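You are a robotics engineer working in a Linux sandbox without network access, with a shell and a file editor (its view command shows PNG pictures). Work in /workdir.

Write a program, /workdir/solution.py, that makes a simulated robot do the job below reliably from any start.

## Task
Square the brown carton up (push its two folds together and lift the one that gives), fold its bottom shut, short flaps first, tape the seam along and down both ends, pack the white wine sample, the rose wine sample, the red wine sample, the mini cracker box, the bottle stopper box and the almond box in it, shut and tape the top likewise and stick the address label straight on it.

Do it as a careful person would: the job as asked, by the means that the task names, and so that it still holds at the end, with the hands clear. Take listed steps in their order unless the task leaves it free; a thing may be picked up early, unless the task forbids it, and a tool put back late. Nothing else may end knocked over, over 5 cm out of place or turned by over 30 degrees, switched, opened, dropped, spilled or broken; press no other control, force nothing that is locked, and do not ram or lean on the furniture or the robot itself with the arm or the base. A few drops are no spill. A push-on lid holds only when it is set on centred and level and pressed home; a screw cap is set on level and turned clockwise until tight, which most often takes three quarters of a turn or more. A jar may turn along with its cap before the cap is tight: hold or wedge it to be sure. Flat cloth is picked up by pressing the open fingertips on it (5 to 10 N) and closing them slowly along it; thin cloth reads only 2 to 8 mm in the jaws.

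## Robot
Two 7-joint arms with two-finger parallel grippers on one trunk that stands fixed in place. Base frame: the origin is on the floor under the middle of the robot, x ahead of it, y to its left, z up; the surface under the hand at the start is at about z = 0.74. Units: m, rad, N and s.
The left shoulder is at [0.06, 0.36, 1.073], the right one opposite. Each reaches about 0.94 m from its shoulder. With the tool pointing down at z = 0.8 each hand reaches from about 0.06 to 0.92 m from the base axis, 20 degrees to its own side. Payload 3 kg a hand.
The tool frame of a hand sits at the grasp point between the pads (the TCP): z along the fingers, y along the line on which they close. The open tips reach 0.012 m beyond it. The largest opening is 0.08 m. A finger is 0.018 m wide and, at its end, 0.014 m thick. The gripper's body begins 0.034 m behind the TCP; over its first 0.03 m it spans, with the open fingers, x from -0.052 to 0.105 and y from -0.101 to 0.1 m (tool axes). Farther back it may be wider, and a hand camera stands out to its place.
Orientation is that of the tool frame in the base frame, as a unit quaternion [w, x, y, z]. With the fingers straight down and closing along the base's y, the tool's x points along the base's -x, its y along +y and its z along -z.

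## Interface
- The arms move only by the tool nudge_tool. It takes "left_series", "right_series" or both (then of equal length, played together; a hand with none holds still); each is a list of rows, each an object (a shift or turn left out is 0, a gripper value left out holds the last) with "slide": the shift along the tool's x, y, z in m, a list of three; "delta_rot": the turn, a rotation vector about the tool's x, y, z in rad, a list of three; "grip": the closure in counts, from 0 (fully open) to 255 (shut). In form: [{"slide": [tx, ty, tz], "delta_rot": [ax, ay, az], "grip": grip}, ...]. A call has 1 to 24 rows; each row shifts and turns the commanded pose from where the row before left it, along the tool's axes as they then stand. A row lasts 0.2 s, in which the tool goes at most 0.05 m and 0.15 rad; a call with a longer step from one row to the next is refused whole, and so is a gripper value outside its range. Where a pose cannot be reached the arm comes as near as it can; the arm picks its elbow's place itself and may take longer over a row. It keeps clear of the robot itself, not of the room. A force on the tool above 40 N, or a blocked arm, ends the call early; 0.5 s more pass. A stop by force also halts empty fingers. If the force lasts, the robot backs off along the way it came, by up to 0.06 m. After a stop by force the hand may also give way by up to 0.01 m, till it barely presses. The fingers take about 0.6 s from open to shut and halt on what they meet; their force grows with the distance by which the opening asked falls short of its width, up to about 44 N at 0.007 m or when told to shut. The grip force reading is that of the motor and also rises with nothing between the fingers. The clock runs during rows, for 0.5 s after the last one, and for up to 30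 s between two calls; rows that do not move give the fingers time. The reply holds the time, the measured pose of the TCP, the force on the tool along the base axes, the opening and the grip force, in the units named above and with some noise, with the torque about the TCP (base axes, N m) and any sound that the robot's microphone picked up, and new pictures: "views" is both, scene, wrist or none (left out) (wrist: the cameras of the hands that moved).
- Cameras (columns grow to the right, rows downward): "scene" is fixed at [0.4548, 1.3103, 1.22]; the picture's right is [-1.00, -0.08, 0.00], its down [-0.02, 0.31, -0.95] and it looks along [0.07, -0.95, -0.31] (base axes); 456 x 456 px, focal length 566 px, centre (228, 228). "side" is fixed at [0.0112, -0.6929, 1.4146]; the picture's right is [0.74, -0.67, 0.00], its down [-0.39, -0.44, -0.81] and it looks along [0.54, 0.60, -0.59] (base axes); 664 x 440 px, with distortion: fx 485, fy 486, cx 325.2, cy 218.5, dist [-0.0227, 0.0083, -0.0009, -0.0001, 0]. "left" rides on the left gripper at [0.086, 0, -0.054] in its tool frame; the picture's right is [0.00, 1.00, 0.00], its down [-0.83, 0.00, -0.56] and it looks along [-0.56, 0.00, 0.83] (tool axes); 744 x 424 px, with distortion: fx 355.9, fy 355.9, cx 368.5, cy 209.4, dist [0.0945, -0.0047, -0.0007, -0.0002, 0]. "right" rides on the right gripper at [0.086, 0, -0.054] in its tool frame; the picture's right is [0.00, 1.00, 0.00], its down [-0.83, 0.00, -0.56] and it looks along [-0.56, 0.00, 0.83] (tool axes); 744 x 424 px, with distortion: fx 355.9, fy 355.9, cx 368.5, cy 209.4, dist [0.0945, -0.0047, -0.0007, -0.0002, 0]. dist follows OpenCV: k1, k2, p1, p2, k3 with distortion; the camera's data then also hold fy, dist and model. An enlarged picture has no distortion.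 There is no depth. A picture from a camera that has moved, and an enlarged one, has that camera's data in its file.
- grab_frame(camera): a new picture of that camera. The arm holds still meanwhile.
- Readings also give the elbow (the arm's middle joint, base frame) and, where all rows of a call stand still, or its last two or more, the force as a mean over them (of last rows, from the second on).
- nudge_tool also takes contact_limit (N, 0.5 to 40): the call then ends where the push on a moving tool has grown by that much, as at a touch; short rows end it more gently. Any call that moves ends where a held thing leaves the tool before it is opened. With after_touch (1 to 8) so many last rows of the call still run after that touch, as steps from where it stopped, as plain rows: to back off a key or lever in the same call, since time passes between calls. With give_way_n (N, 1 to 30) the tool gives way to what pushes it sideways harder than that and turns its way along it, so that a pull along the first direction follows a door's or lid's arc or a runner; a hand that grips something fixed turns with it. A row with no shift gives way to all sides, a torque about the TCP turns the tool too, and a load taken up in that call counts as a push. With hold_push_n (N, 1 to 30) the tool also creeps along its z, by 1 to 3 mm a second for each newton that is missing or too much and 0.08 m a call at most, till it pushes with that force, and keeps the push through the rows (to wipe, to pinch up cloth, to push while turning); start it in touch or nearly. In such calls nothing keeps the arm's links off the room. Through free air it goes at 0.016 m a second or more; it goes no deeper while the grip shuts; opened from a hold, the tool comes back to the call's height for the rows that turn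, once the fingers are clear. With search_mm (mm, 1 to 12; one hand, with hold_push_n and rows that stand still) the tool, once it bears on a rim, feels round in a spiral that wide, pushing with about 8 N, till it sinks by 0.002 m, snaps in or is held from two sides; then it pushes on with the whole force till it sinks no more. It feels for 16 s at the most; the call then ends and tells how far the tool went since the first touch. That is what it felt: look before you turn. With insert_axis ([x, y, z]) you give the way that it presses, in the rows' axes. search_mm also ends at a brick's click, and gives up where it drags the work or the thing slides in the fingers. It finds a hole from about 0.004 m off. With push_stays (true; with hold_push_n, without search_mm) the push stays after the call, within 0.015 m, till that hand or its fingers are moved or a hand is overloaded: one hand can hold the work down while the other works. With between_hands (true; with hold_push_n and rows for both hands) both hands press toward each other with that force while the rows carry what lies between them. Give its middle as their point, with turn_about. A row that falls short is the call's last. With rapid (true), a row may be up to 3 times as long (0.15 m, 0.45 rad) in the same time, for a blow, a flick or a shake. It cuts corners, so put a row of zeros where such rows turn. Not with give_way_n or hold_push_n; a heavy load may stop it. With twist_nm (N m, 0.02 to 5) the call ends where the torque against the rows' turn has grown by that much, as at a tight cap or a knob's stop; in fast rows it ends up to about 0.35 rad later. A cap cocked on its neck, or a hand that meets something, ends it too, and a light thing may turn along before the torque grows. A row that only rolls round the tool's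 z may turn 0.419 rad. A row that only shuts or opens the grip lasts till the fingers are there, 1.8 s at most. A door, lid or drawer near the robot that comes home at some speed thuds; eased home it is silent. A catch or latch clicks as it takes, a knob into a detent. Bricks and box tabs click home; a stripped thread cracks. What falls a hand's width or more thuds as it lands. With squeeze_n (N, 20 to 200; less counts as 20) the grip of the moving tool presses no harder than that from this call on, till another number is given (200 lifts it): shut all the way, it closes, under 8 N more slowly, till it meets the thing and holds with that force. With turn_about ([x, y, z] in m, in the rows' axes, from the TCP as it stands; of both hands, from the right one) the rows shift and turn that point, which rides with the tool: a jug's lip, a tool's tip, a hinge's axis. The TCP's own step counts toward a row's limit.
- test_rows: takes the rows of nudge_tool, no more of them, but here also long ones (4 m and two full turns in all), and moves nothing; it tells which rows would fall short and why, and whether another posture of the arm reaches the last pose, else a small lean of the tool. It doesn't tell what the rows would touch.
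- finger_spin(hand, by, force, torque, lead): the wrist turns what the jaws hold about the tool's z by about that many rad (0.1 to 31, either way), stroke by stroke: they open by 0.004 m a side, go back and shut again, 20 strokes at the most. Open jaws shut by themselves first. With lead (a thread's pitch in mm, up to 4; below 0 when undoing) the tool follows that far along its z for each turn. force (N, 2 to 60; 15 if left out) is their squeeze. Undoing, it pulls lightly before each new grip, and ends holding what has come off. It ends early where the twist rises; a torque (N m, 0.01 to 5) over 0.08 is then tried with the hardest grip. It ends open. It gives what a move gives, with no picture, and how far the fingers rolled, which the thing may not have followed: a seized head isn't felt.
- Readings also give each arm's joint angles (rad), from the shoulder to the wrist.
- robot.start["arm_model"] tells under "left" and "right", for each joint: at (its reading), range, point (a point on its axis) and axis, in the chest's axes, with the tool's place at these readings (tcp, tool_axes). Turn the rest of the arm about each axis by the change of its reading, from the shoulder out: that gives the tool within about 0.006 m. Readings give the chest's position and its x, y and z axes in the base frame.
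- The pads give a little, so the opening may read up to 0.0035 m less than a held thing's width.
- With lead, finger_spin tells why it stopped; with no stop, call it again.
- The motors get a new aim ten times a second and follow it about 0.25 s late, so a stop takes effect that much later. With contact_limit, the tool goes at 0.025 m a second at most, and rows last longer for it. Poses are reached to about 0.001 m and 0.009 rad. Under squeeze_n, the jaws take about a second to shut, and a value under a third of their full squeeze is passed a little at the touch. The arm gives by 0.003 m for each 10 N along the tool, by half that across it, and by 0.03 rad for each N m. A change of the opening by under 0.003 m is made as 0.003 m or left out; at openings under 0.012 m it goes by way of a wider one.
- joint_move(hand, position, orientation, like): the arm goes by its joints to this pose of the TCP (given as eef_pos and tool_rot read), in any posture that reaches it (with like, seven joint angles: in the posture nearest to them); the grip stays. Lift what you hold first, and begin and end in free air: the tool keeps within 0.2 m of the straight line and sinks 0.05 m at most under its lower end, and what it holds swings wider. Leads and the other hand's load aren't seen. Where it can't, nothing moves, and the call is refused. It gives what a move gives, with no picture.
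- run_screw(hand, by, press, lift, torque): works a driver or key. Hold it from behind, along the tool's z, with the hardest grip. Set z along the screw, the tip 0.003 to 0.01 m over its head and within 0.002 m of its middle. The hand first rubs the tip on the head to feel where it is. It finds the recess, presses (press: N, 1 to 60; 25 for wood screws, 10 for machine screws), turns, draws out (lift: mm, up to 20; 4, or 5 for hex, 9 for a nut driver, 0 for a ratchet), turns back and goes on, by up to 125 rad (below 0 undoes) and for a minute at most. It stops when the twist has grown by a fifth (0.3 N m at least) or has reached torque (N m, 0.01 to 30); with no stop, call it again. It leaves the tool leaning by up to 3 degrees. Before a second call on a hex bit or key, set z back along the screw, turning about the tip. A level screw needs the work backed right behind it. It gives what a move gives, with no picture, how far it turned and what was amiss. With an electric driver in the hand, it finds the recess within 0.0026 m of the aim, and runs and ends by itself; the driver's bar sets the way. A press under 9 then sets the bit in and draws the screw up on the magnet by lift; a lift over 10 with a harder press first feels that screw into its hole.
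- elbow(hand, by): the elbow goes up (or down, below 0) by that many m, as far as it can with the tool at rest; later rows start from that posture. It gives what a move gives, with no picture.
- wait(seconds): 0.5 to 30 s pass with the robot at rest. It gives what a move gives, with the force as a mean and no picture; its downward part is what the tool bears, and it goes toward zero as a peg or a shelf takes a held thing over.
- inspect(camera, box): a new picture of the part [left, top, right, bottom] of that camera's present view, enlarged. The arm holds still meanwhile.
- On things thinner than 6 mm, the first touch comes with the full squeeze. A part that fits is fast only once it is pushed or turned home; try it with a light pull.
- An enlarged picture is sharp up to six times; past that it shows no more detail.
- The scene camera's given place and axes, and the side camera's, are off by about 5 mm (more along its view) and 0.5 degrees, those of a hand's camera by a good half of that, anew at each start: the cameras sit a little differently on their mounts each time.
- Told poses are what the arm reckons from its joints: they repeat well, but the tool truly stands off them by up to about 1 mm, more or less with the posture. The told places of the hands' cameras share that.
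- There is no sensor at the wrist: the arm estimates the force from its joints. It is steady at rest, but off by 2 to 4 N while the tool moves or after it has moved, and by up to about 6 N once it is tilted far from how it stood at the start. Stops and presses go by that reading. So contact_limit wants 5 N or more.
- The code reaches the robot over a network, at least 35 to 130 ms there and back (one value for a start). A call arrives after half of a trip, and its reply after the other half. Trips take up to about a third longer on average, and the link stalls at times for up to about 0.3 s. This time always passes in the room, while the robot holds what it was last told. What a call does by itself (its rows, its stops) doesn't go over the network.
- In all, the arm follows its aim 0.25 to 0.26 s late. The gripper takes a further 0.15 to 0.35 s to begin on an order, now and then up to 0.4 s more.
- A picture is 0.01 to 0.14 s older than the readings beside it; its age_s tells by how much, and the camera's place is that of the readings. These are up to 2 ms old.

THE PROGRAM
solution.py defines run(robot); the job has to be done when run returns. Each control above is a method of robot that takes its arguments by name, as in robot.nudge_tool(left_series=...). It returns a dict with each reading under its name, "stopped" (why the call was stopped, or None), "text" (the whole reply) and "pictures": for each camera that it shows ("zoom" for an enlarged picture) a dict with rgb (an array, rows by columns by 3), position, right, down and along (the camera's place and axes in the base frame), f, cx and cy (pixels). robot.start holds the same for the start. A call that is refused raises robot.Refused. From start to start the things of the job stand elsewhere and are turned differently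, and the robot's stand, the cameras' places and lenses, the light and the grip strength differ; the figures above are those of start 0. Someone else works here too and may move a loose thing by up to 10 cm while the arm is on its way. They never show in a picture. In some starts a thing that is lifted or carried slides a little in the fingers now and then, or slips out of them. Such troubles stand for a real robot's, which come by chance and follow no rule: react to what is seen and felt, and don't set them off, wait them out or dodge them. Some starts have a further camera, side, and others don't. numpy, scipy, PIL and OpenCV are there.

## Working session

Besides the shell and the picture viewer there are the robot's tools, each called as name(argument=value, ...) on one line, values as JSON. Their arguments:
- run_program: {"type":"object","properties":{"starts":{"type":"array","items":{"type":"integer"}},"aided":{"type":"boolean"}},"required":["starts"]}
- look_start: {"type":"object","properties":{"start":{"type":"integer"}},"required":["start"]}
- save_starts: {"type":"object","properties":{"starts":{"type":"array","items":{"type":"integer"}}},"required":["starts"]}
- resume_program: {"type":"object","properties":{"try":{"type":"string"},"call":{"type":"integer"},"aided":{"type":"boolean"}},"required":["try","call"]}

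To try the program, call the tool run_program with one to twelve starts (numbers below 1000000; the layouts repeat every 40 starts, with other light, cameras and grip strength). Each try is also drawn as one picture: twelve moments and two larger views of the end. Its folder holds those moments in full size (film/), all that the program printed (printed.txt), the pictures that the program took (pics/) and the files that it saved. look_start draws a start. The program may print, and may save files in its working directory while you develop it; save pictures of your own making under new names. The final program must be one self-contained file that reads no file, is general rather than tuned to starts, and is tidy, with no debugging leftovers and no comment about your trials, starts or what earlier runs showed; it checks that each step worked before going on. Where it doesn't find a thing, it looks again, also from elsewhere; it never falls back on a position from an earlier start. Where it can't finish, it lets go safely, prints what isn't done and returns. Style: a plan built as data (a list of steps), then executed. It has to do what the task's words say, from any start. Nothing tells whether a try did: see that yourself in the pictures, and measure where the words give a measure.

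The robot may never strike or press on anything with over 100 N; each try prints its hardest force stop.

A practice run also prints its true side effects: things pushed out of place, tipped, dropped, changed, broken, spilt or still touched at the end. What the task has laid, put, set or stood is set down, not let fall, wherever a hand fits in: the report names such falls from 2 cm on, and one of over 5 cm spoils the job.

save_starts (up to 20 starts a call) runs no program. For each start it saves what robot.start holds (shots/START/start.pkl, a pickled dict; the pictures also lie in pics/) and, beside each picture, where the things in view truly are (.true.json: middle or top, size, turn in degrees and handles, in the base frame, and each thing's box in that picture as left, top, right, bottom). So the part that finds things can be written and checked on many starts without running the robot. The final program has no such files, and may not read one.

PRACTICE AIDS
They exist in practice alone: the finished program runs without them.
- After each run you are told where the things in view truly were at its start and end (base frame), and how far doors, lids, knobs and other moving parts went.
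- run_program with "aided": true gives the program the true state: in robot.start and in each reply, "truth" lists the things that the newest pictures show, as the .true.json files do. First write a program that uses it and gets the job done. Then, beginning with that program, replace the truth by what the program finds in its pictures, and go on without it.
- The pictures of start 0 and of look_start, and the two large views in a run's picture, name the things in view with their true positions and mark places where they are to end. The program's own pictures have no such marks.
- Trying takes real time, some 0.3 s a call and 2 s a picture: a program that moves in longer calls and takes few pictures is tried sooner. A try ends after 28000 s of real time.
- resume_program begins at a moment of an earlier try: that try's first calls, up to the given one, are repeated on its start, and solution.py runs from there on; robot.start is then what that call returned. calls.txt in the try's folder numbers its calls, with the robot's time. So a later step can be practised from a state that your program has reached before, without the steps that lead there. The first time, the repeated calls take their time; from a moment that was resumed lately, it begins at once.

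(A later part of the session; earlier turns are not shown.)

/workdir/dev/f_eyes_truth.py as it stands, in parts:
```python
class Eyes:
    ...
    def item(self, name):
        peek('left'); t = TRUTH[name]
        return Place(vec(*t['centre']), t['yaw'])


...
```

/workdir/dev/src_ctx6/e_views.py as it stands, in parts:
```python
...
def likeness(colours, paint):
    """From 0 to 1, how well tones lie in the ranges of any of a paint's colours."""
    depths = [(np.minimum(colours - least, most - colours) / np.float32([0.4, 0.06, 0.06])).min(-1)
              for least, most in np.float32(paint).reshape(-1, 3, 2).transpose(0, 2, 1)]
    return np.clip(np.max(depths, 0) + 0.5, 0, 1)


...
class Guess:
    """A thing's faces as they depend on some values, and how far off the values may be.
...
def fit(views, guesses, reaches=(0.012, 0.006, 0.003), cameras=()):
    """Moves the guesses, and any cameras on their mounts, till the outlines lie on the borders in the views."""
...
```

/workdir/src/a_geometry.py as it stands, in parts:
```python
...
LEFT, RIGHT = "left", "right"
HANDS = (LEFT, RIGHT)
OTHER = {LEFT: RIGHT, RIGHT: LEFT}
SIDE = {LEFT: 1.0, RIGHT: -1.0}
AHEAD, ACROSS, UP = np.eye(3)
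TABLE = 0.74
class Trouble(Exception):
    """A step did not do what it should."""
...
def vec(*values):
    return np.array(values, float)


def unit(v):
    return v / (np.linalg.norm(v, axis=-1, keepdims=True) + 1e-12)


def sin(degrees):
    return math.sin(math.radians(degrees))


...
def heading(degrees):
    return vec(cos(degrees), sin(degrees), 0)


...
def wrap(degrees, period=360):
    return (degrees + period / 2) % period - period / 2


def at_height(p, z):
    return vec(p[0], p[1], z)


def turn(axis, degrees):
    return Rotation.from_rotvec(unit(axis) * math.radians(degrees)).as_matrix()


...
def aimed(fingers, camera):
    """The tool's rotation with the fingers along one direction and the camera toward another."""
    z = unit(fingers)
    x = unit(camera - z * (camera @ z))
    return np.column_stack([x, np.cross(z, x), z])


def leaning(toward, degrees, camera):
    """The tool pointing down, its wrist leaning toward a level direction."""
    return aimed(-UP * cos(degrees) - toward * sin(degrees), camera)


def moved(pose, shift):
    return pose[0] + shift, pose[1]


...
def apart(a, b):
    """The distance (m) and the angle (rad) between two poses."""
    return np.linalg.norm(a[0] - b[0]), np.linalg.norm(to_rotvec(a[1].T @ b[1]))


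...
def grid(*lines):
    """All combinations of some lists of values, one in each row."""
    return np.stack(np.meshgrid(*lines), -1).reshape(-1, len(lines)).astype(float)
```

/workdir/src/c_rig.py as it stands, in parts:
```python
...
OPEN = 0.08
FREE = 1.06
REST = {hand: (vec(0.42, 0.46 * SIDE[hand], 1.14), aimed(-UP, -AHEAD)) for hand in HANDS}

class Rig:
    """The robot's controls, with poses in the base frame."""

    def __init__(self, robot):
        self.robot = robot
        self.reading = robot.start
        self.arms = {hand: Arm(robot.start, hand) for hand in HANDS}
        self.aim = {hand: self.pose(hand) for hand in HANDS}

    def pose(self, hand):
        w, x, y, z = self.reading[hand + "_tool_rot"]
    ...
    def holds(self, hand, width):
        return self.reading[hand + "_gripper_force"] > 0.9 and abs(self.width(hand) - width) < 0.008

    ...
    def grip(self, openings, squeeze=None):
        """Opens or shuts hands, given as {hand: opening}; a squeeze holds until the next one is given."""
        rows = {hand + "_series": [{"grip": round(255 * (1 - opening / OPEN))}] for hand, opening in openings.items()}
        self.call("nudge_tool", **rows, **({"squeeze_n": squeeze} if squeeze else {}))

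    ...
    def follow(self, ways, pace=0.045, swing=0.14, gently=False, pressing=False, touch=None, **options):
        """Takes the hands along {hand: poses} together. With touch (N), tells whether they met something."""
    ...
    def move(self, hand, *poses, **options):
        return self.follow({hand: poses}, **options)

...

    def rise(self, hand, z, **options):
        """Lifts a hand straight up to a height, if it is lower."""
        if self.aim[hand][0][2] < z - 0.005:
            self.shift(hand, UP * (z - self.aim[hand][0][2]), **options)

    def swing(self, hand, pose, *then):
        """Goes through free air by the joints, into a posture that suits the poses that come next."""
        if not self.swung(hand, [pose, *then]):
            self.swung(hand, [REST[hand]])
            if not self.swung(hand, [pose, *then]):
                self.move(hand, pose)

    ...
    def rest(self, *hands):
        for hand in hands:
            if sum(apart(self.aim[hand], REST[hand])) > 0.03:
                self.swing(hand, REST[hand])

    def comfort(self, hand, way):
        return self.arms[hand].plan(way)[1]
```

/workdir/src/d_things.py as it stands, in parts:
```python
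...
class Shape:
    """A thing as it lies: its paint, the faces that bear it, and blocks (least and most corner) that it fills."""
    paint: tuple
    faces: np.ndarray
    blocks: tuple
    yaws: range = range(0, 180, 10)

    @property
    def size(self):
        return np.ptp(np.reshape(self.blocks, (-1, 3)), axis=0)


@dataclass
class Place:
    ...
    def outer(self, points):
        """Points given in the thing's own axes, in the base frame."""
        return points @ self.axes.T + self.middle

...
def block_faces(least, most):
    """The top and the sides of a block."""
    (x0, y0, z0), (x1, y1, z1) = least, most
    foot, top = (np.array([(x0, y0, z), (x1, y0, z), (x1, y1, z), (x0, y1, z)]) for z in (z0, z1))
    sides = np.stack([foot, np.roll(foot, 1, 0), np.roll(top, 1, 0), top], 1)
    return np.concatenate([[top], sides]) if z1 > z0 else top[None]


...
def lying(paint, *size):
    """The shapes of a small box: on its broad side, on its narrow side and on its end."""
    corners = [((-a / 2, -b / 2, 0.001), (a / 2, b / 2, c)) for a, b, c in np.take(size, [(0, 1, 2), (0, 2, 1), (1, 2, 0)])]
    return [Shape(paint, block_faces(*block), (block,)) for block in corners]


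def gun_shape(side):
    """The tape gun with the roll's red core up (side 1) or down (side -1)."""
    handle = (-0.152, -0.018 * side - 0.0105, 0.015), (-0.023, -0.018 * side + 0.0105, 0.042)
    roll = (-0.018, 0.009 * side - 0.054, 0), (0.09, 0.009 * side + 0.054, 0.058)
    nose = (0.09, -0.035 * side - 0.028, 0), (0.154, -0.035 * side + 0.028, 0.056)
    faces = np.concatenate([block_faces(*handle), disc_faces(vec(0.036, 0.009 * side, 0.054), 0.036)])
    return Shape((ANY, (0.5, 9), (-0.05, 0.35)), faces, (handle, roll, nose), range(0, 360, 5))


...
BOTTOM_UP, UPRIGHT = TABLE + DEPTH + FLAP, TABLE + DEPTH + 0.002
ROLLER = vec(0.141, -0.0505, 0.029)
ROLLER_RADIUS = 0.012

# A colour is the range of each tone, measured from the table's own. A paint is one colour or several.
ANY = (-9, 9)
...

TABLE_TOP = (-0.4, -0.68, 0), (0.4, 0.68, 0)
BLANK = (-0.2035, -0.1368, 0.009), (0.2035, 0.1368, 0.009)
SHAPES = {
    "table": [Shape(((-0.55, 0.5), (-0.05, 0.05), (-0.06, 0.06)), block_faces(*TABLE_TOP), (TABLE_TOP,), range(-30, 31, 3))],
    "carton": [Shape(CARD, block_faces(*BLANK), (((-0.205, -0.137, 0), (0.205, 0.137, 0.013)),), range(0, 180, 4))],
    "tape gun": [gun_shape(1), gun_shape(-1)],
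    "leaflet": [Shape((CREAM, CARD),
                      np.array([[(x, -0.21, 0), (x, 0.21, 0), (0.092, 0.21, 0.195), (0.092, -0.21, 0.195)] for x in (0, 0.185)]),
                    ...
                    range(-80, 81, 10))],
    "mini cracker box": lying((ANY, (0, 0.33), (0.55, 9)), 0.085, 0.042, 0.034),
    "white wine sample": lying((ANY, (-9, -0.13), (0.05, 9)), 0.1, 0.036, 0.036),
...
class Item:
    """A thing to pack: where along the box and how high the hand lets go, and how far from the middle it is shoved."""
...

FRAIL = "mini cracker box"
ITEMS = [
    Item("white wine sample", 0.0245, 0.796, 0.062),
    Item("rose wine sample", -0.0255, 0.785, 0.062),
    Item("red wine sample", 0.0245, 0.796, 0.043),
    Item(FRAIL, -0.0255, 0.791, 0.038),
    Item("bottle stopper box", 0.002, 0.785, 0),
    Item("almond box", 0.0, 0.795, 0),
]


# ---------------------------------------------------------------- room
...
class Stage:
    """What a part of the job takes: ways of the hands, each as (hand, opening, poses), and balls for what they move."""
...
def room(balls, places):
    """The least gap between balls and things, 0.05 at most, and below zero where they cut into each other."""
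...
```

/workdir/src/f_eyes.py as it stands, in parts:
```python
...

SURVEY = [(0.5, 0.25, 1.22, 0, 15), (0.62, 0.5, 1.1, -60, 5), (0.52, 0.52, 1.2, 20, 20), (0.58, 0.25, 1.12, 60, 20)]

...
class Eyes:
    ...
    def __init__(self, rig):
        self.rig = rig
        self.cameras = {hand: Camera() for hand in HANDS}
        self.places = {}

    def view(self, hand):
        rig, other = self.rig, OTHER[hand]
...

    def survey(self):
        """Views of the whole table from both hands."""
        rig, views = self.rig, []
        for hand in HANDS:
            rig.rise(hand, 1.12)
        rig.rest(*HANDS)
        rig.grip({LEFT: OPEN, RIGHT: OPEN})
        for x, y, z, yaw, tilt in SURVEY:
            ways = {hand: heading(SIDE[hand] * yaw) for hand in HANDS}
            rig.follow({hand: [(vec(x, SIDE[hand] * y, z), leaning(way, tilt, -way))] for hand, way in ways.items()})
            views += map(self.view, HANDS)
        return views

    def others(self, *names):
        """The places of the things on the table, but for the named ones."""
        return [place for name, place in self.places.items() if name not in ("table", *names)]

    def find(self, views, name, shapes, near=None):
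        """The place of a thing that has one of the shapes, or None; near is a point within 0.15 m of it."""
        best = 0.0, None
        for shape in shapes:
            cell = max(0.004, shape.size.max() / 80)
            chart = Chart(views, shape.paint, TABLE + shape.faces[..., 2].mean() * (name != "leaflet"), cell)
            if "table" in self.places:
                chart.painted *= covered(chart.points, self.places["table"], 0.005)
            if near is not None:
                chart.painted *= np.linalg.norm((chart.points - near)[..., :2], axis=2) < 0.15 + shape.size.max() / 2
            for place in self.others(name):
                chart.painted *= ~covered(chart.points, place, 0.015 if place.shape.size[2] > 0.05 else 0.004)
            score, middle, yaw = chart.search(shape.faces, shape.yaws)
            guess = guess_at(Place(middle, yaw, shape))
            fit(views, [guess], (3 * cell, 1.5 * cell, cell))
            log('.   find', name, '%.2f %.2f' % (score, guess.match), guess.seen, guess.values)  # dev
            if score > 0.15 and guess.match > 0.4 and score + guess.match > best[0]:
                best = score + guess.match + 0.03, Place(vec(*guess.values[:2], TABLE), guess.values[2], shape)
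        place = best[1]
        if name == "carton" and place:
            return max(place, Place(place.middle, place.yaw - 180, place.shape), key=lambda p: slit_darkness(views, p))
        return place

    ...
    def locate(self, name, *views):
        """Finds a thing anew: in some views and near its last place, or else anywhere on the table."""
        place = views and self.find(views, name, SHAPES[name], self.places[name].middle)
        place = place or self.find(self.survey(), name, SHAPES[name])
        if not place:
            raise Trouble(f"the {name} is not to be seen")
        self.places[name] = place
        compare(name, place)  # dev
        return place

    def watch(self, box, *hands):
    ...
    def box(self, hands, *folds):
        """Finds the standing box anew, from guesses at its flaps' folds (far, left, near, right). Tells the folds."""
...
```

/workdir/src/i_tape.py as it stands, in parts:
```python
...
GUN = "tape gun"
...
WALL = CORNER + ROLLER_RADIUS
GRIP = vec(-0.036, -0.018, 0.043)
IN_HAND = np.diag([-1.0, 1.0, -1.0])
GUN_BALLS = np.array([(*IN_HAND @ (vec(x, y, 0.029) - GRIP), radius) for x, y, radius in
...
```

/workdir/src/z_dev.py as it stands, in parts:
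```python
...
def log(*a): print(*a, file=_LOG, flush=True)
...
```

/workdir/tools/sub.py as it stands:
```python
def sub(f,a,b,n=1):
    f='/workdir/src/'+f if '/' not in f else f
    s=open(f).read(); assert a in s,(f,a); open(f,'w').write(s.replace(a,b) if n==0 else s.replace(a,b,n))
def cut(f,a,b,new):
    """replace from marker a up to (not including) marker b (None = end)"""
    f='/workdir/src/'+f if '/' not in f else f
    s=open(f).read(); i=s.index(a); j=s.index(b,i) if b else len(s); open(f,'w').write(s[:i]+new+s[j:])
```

View /workdir/view/a.png

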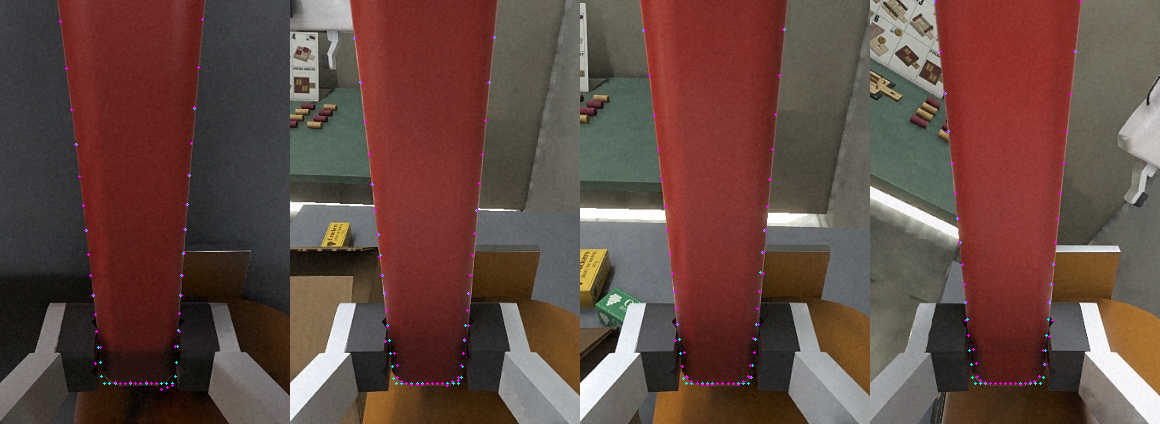

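```bash
cd /workdir && cp -r src dev/src_ctx7 && python3 - <<'E'
exec(open('tools/sub.py').read())
import os
# ---- things
sub('d_things.py','''    """A thing as it lies: its paint, the faces that bear it, and blocks (least and most corner) that it fills."""
    paint: tuple
    faces: np.ndarray
    blocks: tuple
    yaws: range = range(0, 180, 10)
''','''    """A thing as it lies: its paint, the faces that bear it, and blocks (least and most corner) that it fills.

    The yaws are those at which it is looked for. A hand takes it at the grip, across the width that it has there.
    """
    paint: tuple
    faces: np.ndarray
    blocks: tuple
    yaws: range = range(0, 180, 10)
    grip: np.ndarray = None
    width: float = 0.0
''')
sub('d_things.py','''    corners = [((-a / 2, -b / 2, 0.001), (a / 2, b / 2, c)) for a, b, c in np.take(size, [(0, 1, 2), (0, 2, 1), (1, 2, 0)])]
    return [Shape(paint, block_faces(*block), (block,)) for block in corners]
''','''    def shape(length, width, height):
        block = (-length / 2, -width / 2, 0.001), (length / 2, width / 2, height)
        return Shape(paint, block_faces(*block), (block,), grip=(height - 0.003) * UP, width=width)

    a, b, c = size
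    return [shape(*sides) for sides in dict.fromkeys([(a, b, c), (a, c, b), (b, c, a)])]
''')
sub('d_things.py','''(handle, roll, nose), range(0, 360, 5))''','''(handle, roll, nose), range(0, 360, 5),
                 GRIP * (1, side, 1), 0.022)''')
sub('d_things.py','ROLLER = vec(','GRIP = vec(-0.036, -0.018, 0.043)\nROLLER = vec(')
sub('d_things.py','''TABLE_TOP = ''','''GUN, FRAIL = "tape gun", "mini cracker box"
TABLE_TOP = ''')
sub('d_things.py','FRAIL = "mini cracker box"\nITEMS','ITEMS')
sub('d_things.py','"tape gun": [gun','GUN: [gun'); sub('d_things.py','"mini cracker box": lying','FRAIL: lying')
sub('d_things.py','Item(FRAIL, -0.0255, 0.791','Item(FRAIL, -0.0255, 0.787'); sub('d_things.py','0.002, 0.785, 0)','0.002, 0.781, 0)')
# ---- eyes
cut('f_eyes.py','    def survey(self):','    def others(','''    def survey(self):
        """Views of the whole table from both hands, from other places than the last time."""
        rig, views = self.rig, []
        self.vantages.reverse()
        rig.rest(*HANDS)
        rig.grip({LEFT: OPEN, RIGHT: OPEN})
        for x, y, z, yaw, tilt in self.vantages[0]:
            ways = {hand: heading(SIDE[hand] * yaw) for hand in HANDS}
            rig.follow({hand: [(vec(x, SIDE[hand] * y, z), leaning(way, tilt, -way))] for hand, way in ways.items()})
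            views += map(self.view, HANDS)
        rig.follow({hand: [REST[hand]] for hand in HANDS})
        return views

''')
sub('f_eyes.py','''SURVEY = [(0.5, 0.25, 1.22, 0, 15), (0.62, 0.5, 1.1, -60, 5), (0.52, 0.52, 1.2, 20, 20), (0.58, 0.25, 1.12, 60, 20)]''',
'''# Two rounds of places (x, y, z, yaw, tilt) from which the left hand looks; the right hand mirrors them.
VANTAGES = ([(0.56, 0.2, 1.15, 25, 8), (0.66, 0.42, 1.14, -35, 12), (0.5, 0.58, 1.13, 45, 12), (0.6, 0.33, 1.17, 85, 12)],
            [(0.5, 0.25, 1.22, 0, 15), (0.62, 0.5, 1.1, -60, 5), (0.52, 0.52, 1.2, 20, 20), (0.58, 0.25, 1.12, 60, 20)])''')
sub('f_eyes.py','''        self.places = {}

    def view''','''        self.vantages = list(VANTAGES)
        self.places = {}

    def view''')
sub('f_eyes.py','''    def find(self, views, name, shapes, near=None):
        """The place of a thing that has one of the shapes, or None; near is a point within 0.15 m of it."""''',
'''    def find(self, views, name, shapes, near=None, apart_from=None):
        """The place of a thing that has one of the shapes, or None; near is a point within 0.15 m of it."""''')
sub('f_eyes.py','for place in self.others(name):','for place in apart_from or self.others(name):')
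sub('f_eyes.py','''        place = place or self.find(self.survey(), name, SHAPES[name])
        if not place:''','''        if not place:
            views = self.survey()
            place = self.find(views, name, SHAPES[name])
        if not place:
            place = self.find(views + self.survey(), name, SHAPES[name], apart_from=self.others("carton", *MOVABLE))
        if not place:''')
sub('d_things.py','''    Item("almond box", 0.0, 0.795, 0),
]
''','''    Item("almond box", 0.0, 0.795, 0),
]
MOVABLE = [GUN] + [item.name for item in ITEMS]
''')
open('src/f_eyes.py','a').write('''
    def in_box(self, view, name):
        """Whether a view from above shows an item's paint inside the open box."""
        shape = SHAPES[name][0]
        points = self.places["carton"].outer(grid(np.arange(-0.11, 0.11, 0.004), np.arange(-0.075, 0.075, 0.004), -0.06))
        colours, clear = view.colours(points[None])
        share = (likeness(colours, shape.paint) * clear).sum() * 0.004 ** 2 / shape.size[:2].prod()
        log('    inbox', name, '%.2f' % share)  # dev
        return share > 0.15

    def handle(self):
        """How the gun's handle sits in the right hand: shifted along the tool's axes, and tipped between the pads."""
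        shape, (p, rotation), view = SHAPES[GUN][0], self.rig.pose(RIGHT), self.view(RIGHT)
        handle = (block_faces(*shape.blocks[0]) - GRIP) @ IN_HAND

        def faces(values):
            return (handle @ (turn(UP, values[4]) @ turn(ACROSS, values[3])).T + values[:3]) @ rotation.T + p

        guesses = [Guess(shape.paint, faces, vec(slid, 0, 0, 0, 0), vec(0.01, 0.003, 0.005, 10, 2))
                   for slid in (-0.002, -0.009, -0.016, -0.026, 0.005)]
        for guess in guesses:
            fit([view], [guess], (0.012, 0.005, 0.002, 0.001))
        best = max(guesses, key=lambda guess: guess.seen * (guess.match - 0.6))
        log('    handle', np.round(best.values * [1000, 1000, 1000, 1, 1], 1), best.seen, '%.2f' % best.match, true_seat(p, rotation))  # dev
        return best.values[:4]
''')
sub('d_things.py','ROLLER_RADIUS = 0.012\n','ROLLER_RADIUS = 0.012\nIN_HAND = np.diag([-1.0, 1.0, -1.0])\n')
# ---- rig
sub('c_rig.py','''            if sum(apart(self.aim[hand], REST[hand])) > 0.03:
''','''            if sum(apart(self.aim[hand], REST[hand])) > 0.03:
                self.rise(hand, FREE)
''')
cut('c_rig.py','    def rise(self','    def swing(','''    def rise(self, hand, z):
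        """Lifts a hand to a height, if it is lower."""
        if self.aim[hand][0][2] < z - 0.005:
            self.move(hand, *rising(hand, self.aim[hand], z))

''')
sub('c_rig.py','''

class Rig:''','''

def rising(hand, pose, z):
    """Two poses that lead up to a height: straight up, and then a little nearer if the arm is far out."""
    inward = at_height(vec(0.06, 0.36 * SIDE[hand], 0) - pose[0], 0)
    nearer = unit(inward) * np.interp(np.linalg.norm(inward), [0.7, 0.78], [0, 0.05])
    return [moved(pose, 0.56 * (z - pose[0][2]) * UP), moved(pose, (z - pose[0][2]) * UP + nearer)]


class Rig:''')
# ---- taking and setting down
open('src/g_carry.py','w').write('''

# ---------------------------------------------------------------- taking things and setting them down

@dataclass(frozen=True)
class Hold:
    """How a hand takes a thing across its width: at which end the camera is, how far off its grip, how tilted."""
    hand: str
    end: int
    offset: float
    pitch: float = 0
    roll: float = 0
    margin: float = 0.011

    def pose(self, place):
        rotation = turn(place.across, self.pitch) @ turn(place.along, self.roll) @ aimed(-UP, self.end * place.along)
        deeper = 0.01 * max(abs(sin(self.pitch)), abs(sin(self.roll)))
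        return place.outer(place.shape.grip - (self.end * self.offset, 0, deeper)), rotation

    def opening(self, place):
        return place.shape.width + 2 * self.margin

    def way(self, place):
        """Four poses that lead from free air down to the thing."""
        pose = self.pose(place)
        return [*rising(self.hand, pose, FREE)[::-1], moved(pose, 0.05 * UP), pose]

    def suits(self, rig, place, others):
        stage = Stage([(self.hand, self.opening(place), self.way(place))])
        balls = stage.balls()
        return ((balls[:, 2] - balls[:, 3]).min() > TABLE + 0.003 and room(balls, [place]) > 0
                and room(balls, others) > (0.001 if place.shape in SHAPES[GUN] else 0.003) and stage.comfort(rig) > 0.1)


GUN_HOLD = Hold(RIGHT, -1, 0, margin=0.014)
PACKING_HOLDS = [Hold(LEFT, end, offset, margin=margin) for margin in (0.011, 0.007) for offset in (0.005, 0.018)
                 for end in (-1, 1)]
MOVING_HOLDS = sorted((Hold(hand, end, offset, pitch, roll, margin) for hand in HANDS for end in (-1, 1)
                       for offset in (0, 0.018, -0.018) for pitch in (0, 15, -15, 30, -30, 45, -45)
                       for roll in (0, 15, -15, 27, -27) for margin in (0.011, 0.007)),
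                      key=lambda hold: abs(hold.pitch) + 2 * abs(hold.roll) + 600 * abs(hold.offset) - 5000 * hold.margin
                      + 200 * (hold.hand == RIGHT))


def first_hold(job, name, holds):
    return next((hold for hold in holds if hold.suits(job.rig, job.eyes.places[name], job.eyes.others(name))), None)


def approach(job, hold, place, then):
    """Brings an open hand over a thing, in a posture that suits the poses that come after the grip."""
    rig, way = job.rig, hold.way(place)
    if np.linalg.norm(rig.aim[OTHER[hold.hand]][0] - way[0][0]) < 0.4:
        rig.rest(OTHER[hold.hand])
    rig.rise(hold.hand, FREE)
    rig.grip({hold.hand: hold.opening(place)})
    rig.swing(hold.hand, *way, *then(place))
    rig.move(hold.hand, way[1])


def take(job, name, holds, then=lambda place: []):
    """Grips a thing with the first of some holds that suits, and tells which; None if none does."""
    rig, eyes = job.rig, job.eyes
    for _ in range(5):
        seen, hold = eyes.places[name], first_hold(job, name, holds)
        if not hold:
            return None
        hand = hold.hand
        log('   ', name, *vars(hold).values())  # dev
        approach(job, hold, seen, then)
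        view = eyes.view(hand)
        rig.move(hand, hold.way(seen)[2])
        place = eyes.locate(name, view, eyes.view(hand))
        place.yaw = seen.yaw + wrap(place.yaw - seen.yaw, place.shape.yaws.stop)
        if place.shape is not seen.shape or np.linalg.norm(place.middle - seen.middle) > 0.01 or abs(place.yaw - seen.yaw) > 10:
            continue
        if rig.aim[hand][0][2] > FREE:
            approach(job, hold, place, then)
        *_, near, grasp = hold.way(place)
        rig.move(hand, near, moved(grasp, 0.03 * UP), pace=0.01)
        if rig.move(hand, grasp, pace=0.004, touch=8):
            continue
        if name == FRAIL:
            rig.grip({hand: place.shape.width - 0.001}, squeeze=200)
        else:
            rig.grip({hand: 0}, squeeze=200 if name == GUN else 20)
        if rig.holds(hand, place.shape.width):
            job.held = name, hold
            return hold
        rig.grip({hand: hold.opening(place)})
    raise Trouble(f"the {name} was not caught")


def set_down(job, place, pose):
    """Lowers what a hand holds to a pose till it is felt to stand, and lets go of it."""
    rig, (name, hold) = job.rig, job.held
    rig.move(hold.hand, moved(pose, 0.02 * UP), gently=True)
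    rig.move(hold.hand, moved(pose, -0.003 * UP * (name != FRAIL)), pace=0.002, touch=6)
    rig.grip({hold.hand: hold.opening(place)})
    job.eyes.places[name], job.held = place, None
    rig.rise(hold.hand, FREE)


def carry(job, place):
    """Takes what a hand holds through free air to a place."""
    rig, hold = job.rig, replace(job.held[1], roll=0)
    top, above, _, down = hold.way(place)
    rig.move(hold.hand, *rising(hold.hand, rig.aim[hold.hand], FREE), gently=True)
    rig.swing(hold.hand, top, down)
    rig.move(hold.hand, above)
    set_down(job, place, down)
''')
os.rename('src/l_layout.py','src/m_layout.py'); os.rename('src/k_label.py','src/l_label.py'); os.rename('src/j_pack.py','src/k_pack.py'); os.rename('src/i_tape.py','src/j_tape.py'); os.rename('src/h_flaps.py','src/i_flaps.py'); os.rename('src/g_square.py','src/h_square.py')
E
ls src
```

```text
a_geometry.py
b_arm.py
c_rig.py
d_things.py
e_views.py
f_eyes.py
g_carry.py
h_square.py
i_flaps.py
j_tape.py
k_pack.py
l_label.py
m_layout.py
x_plan.py
z_dev.py
```

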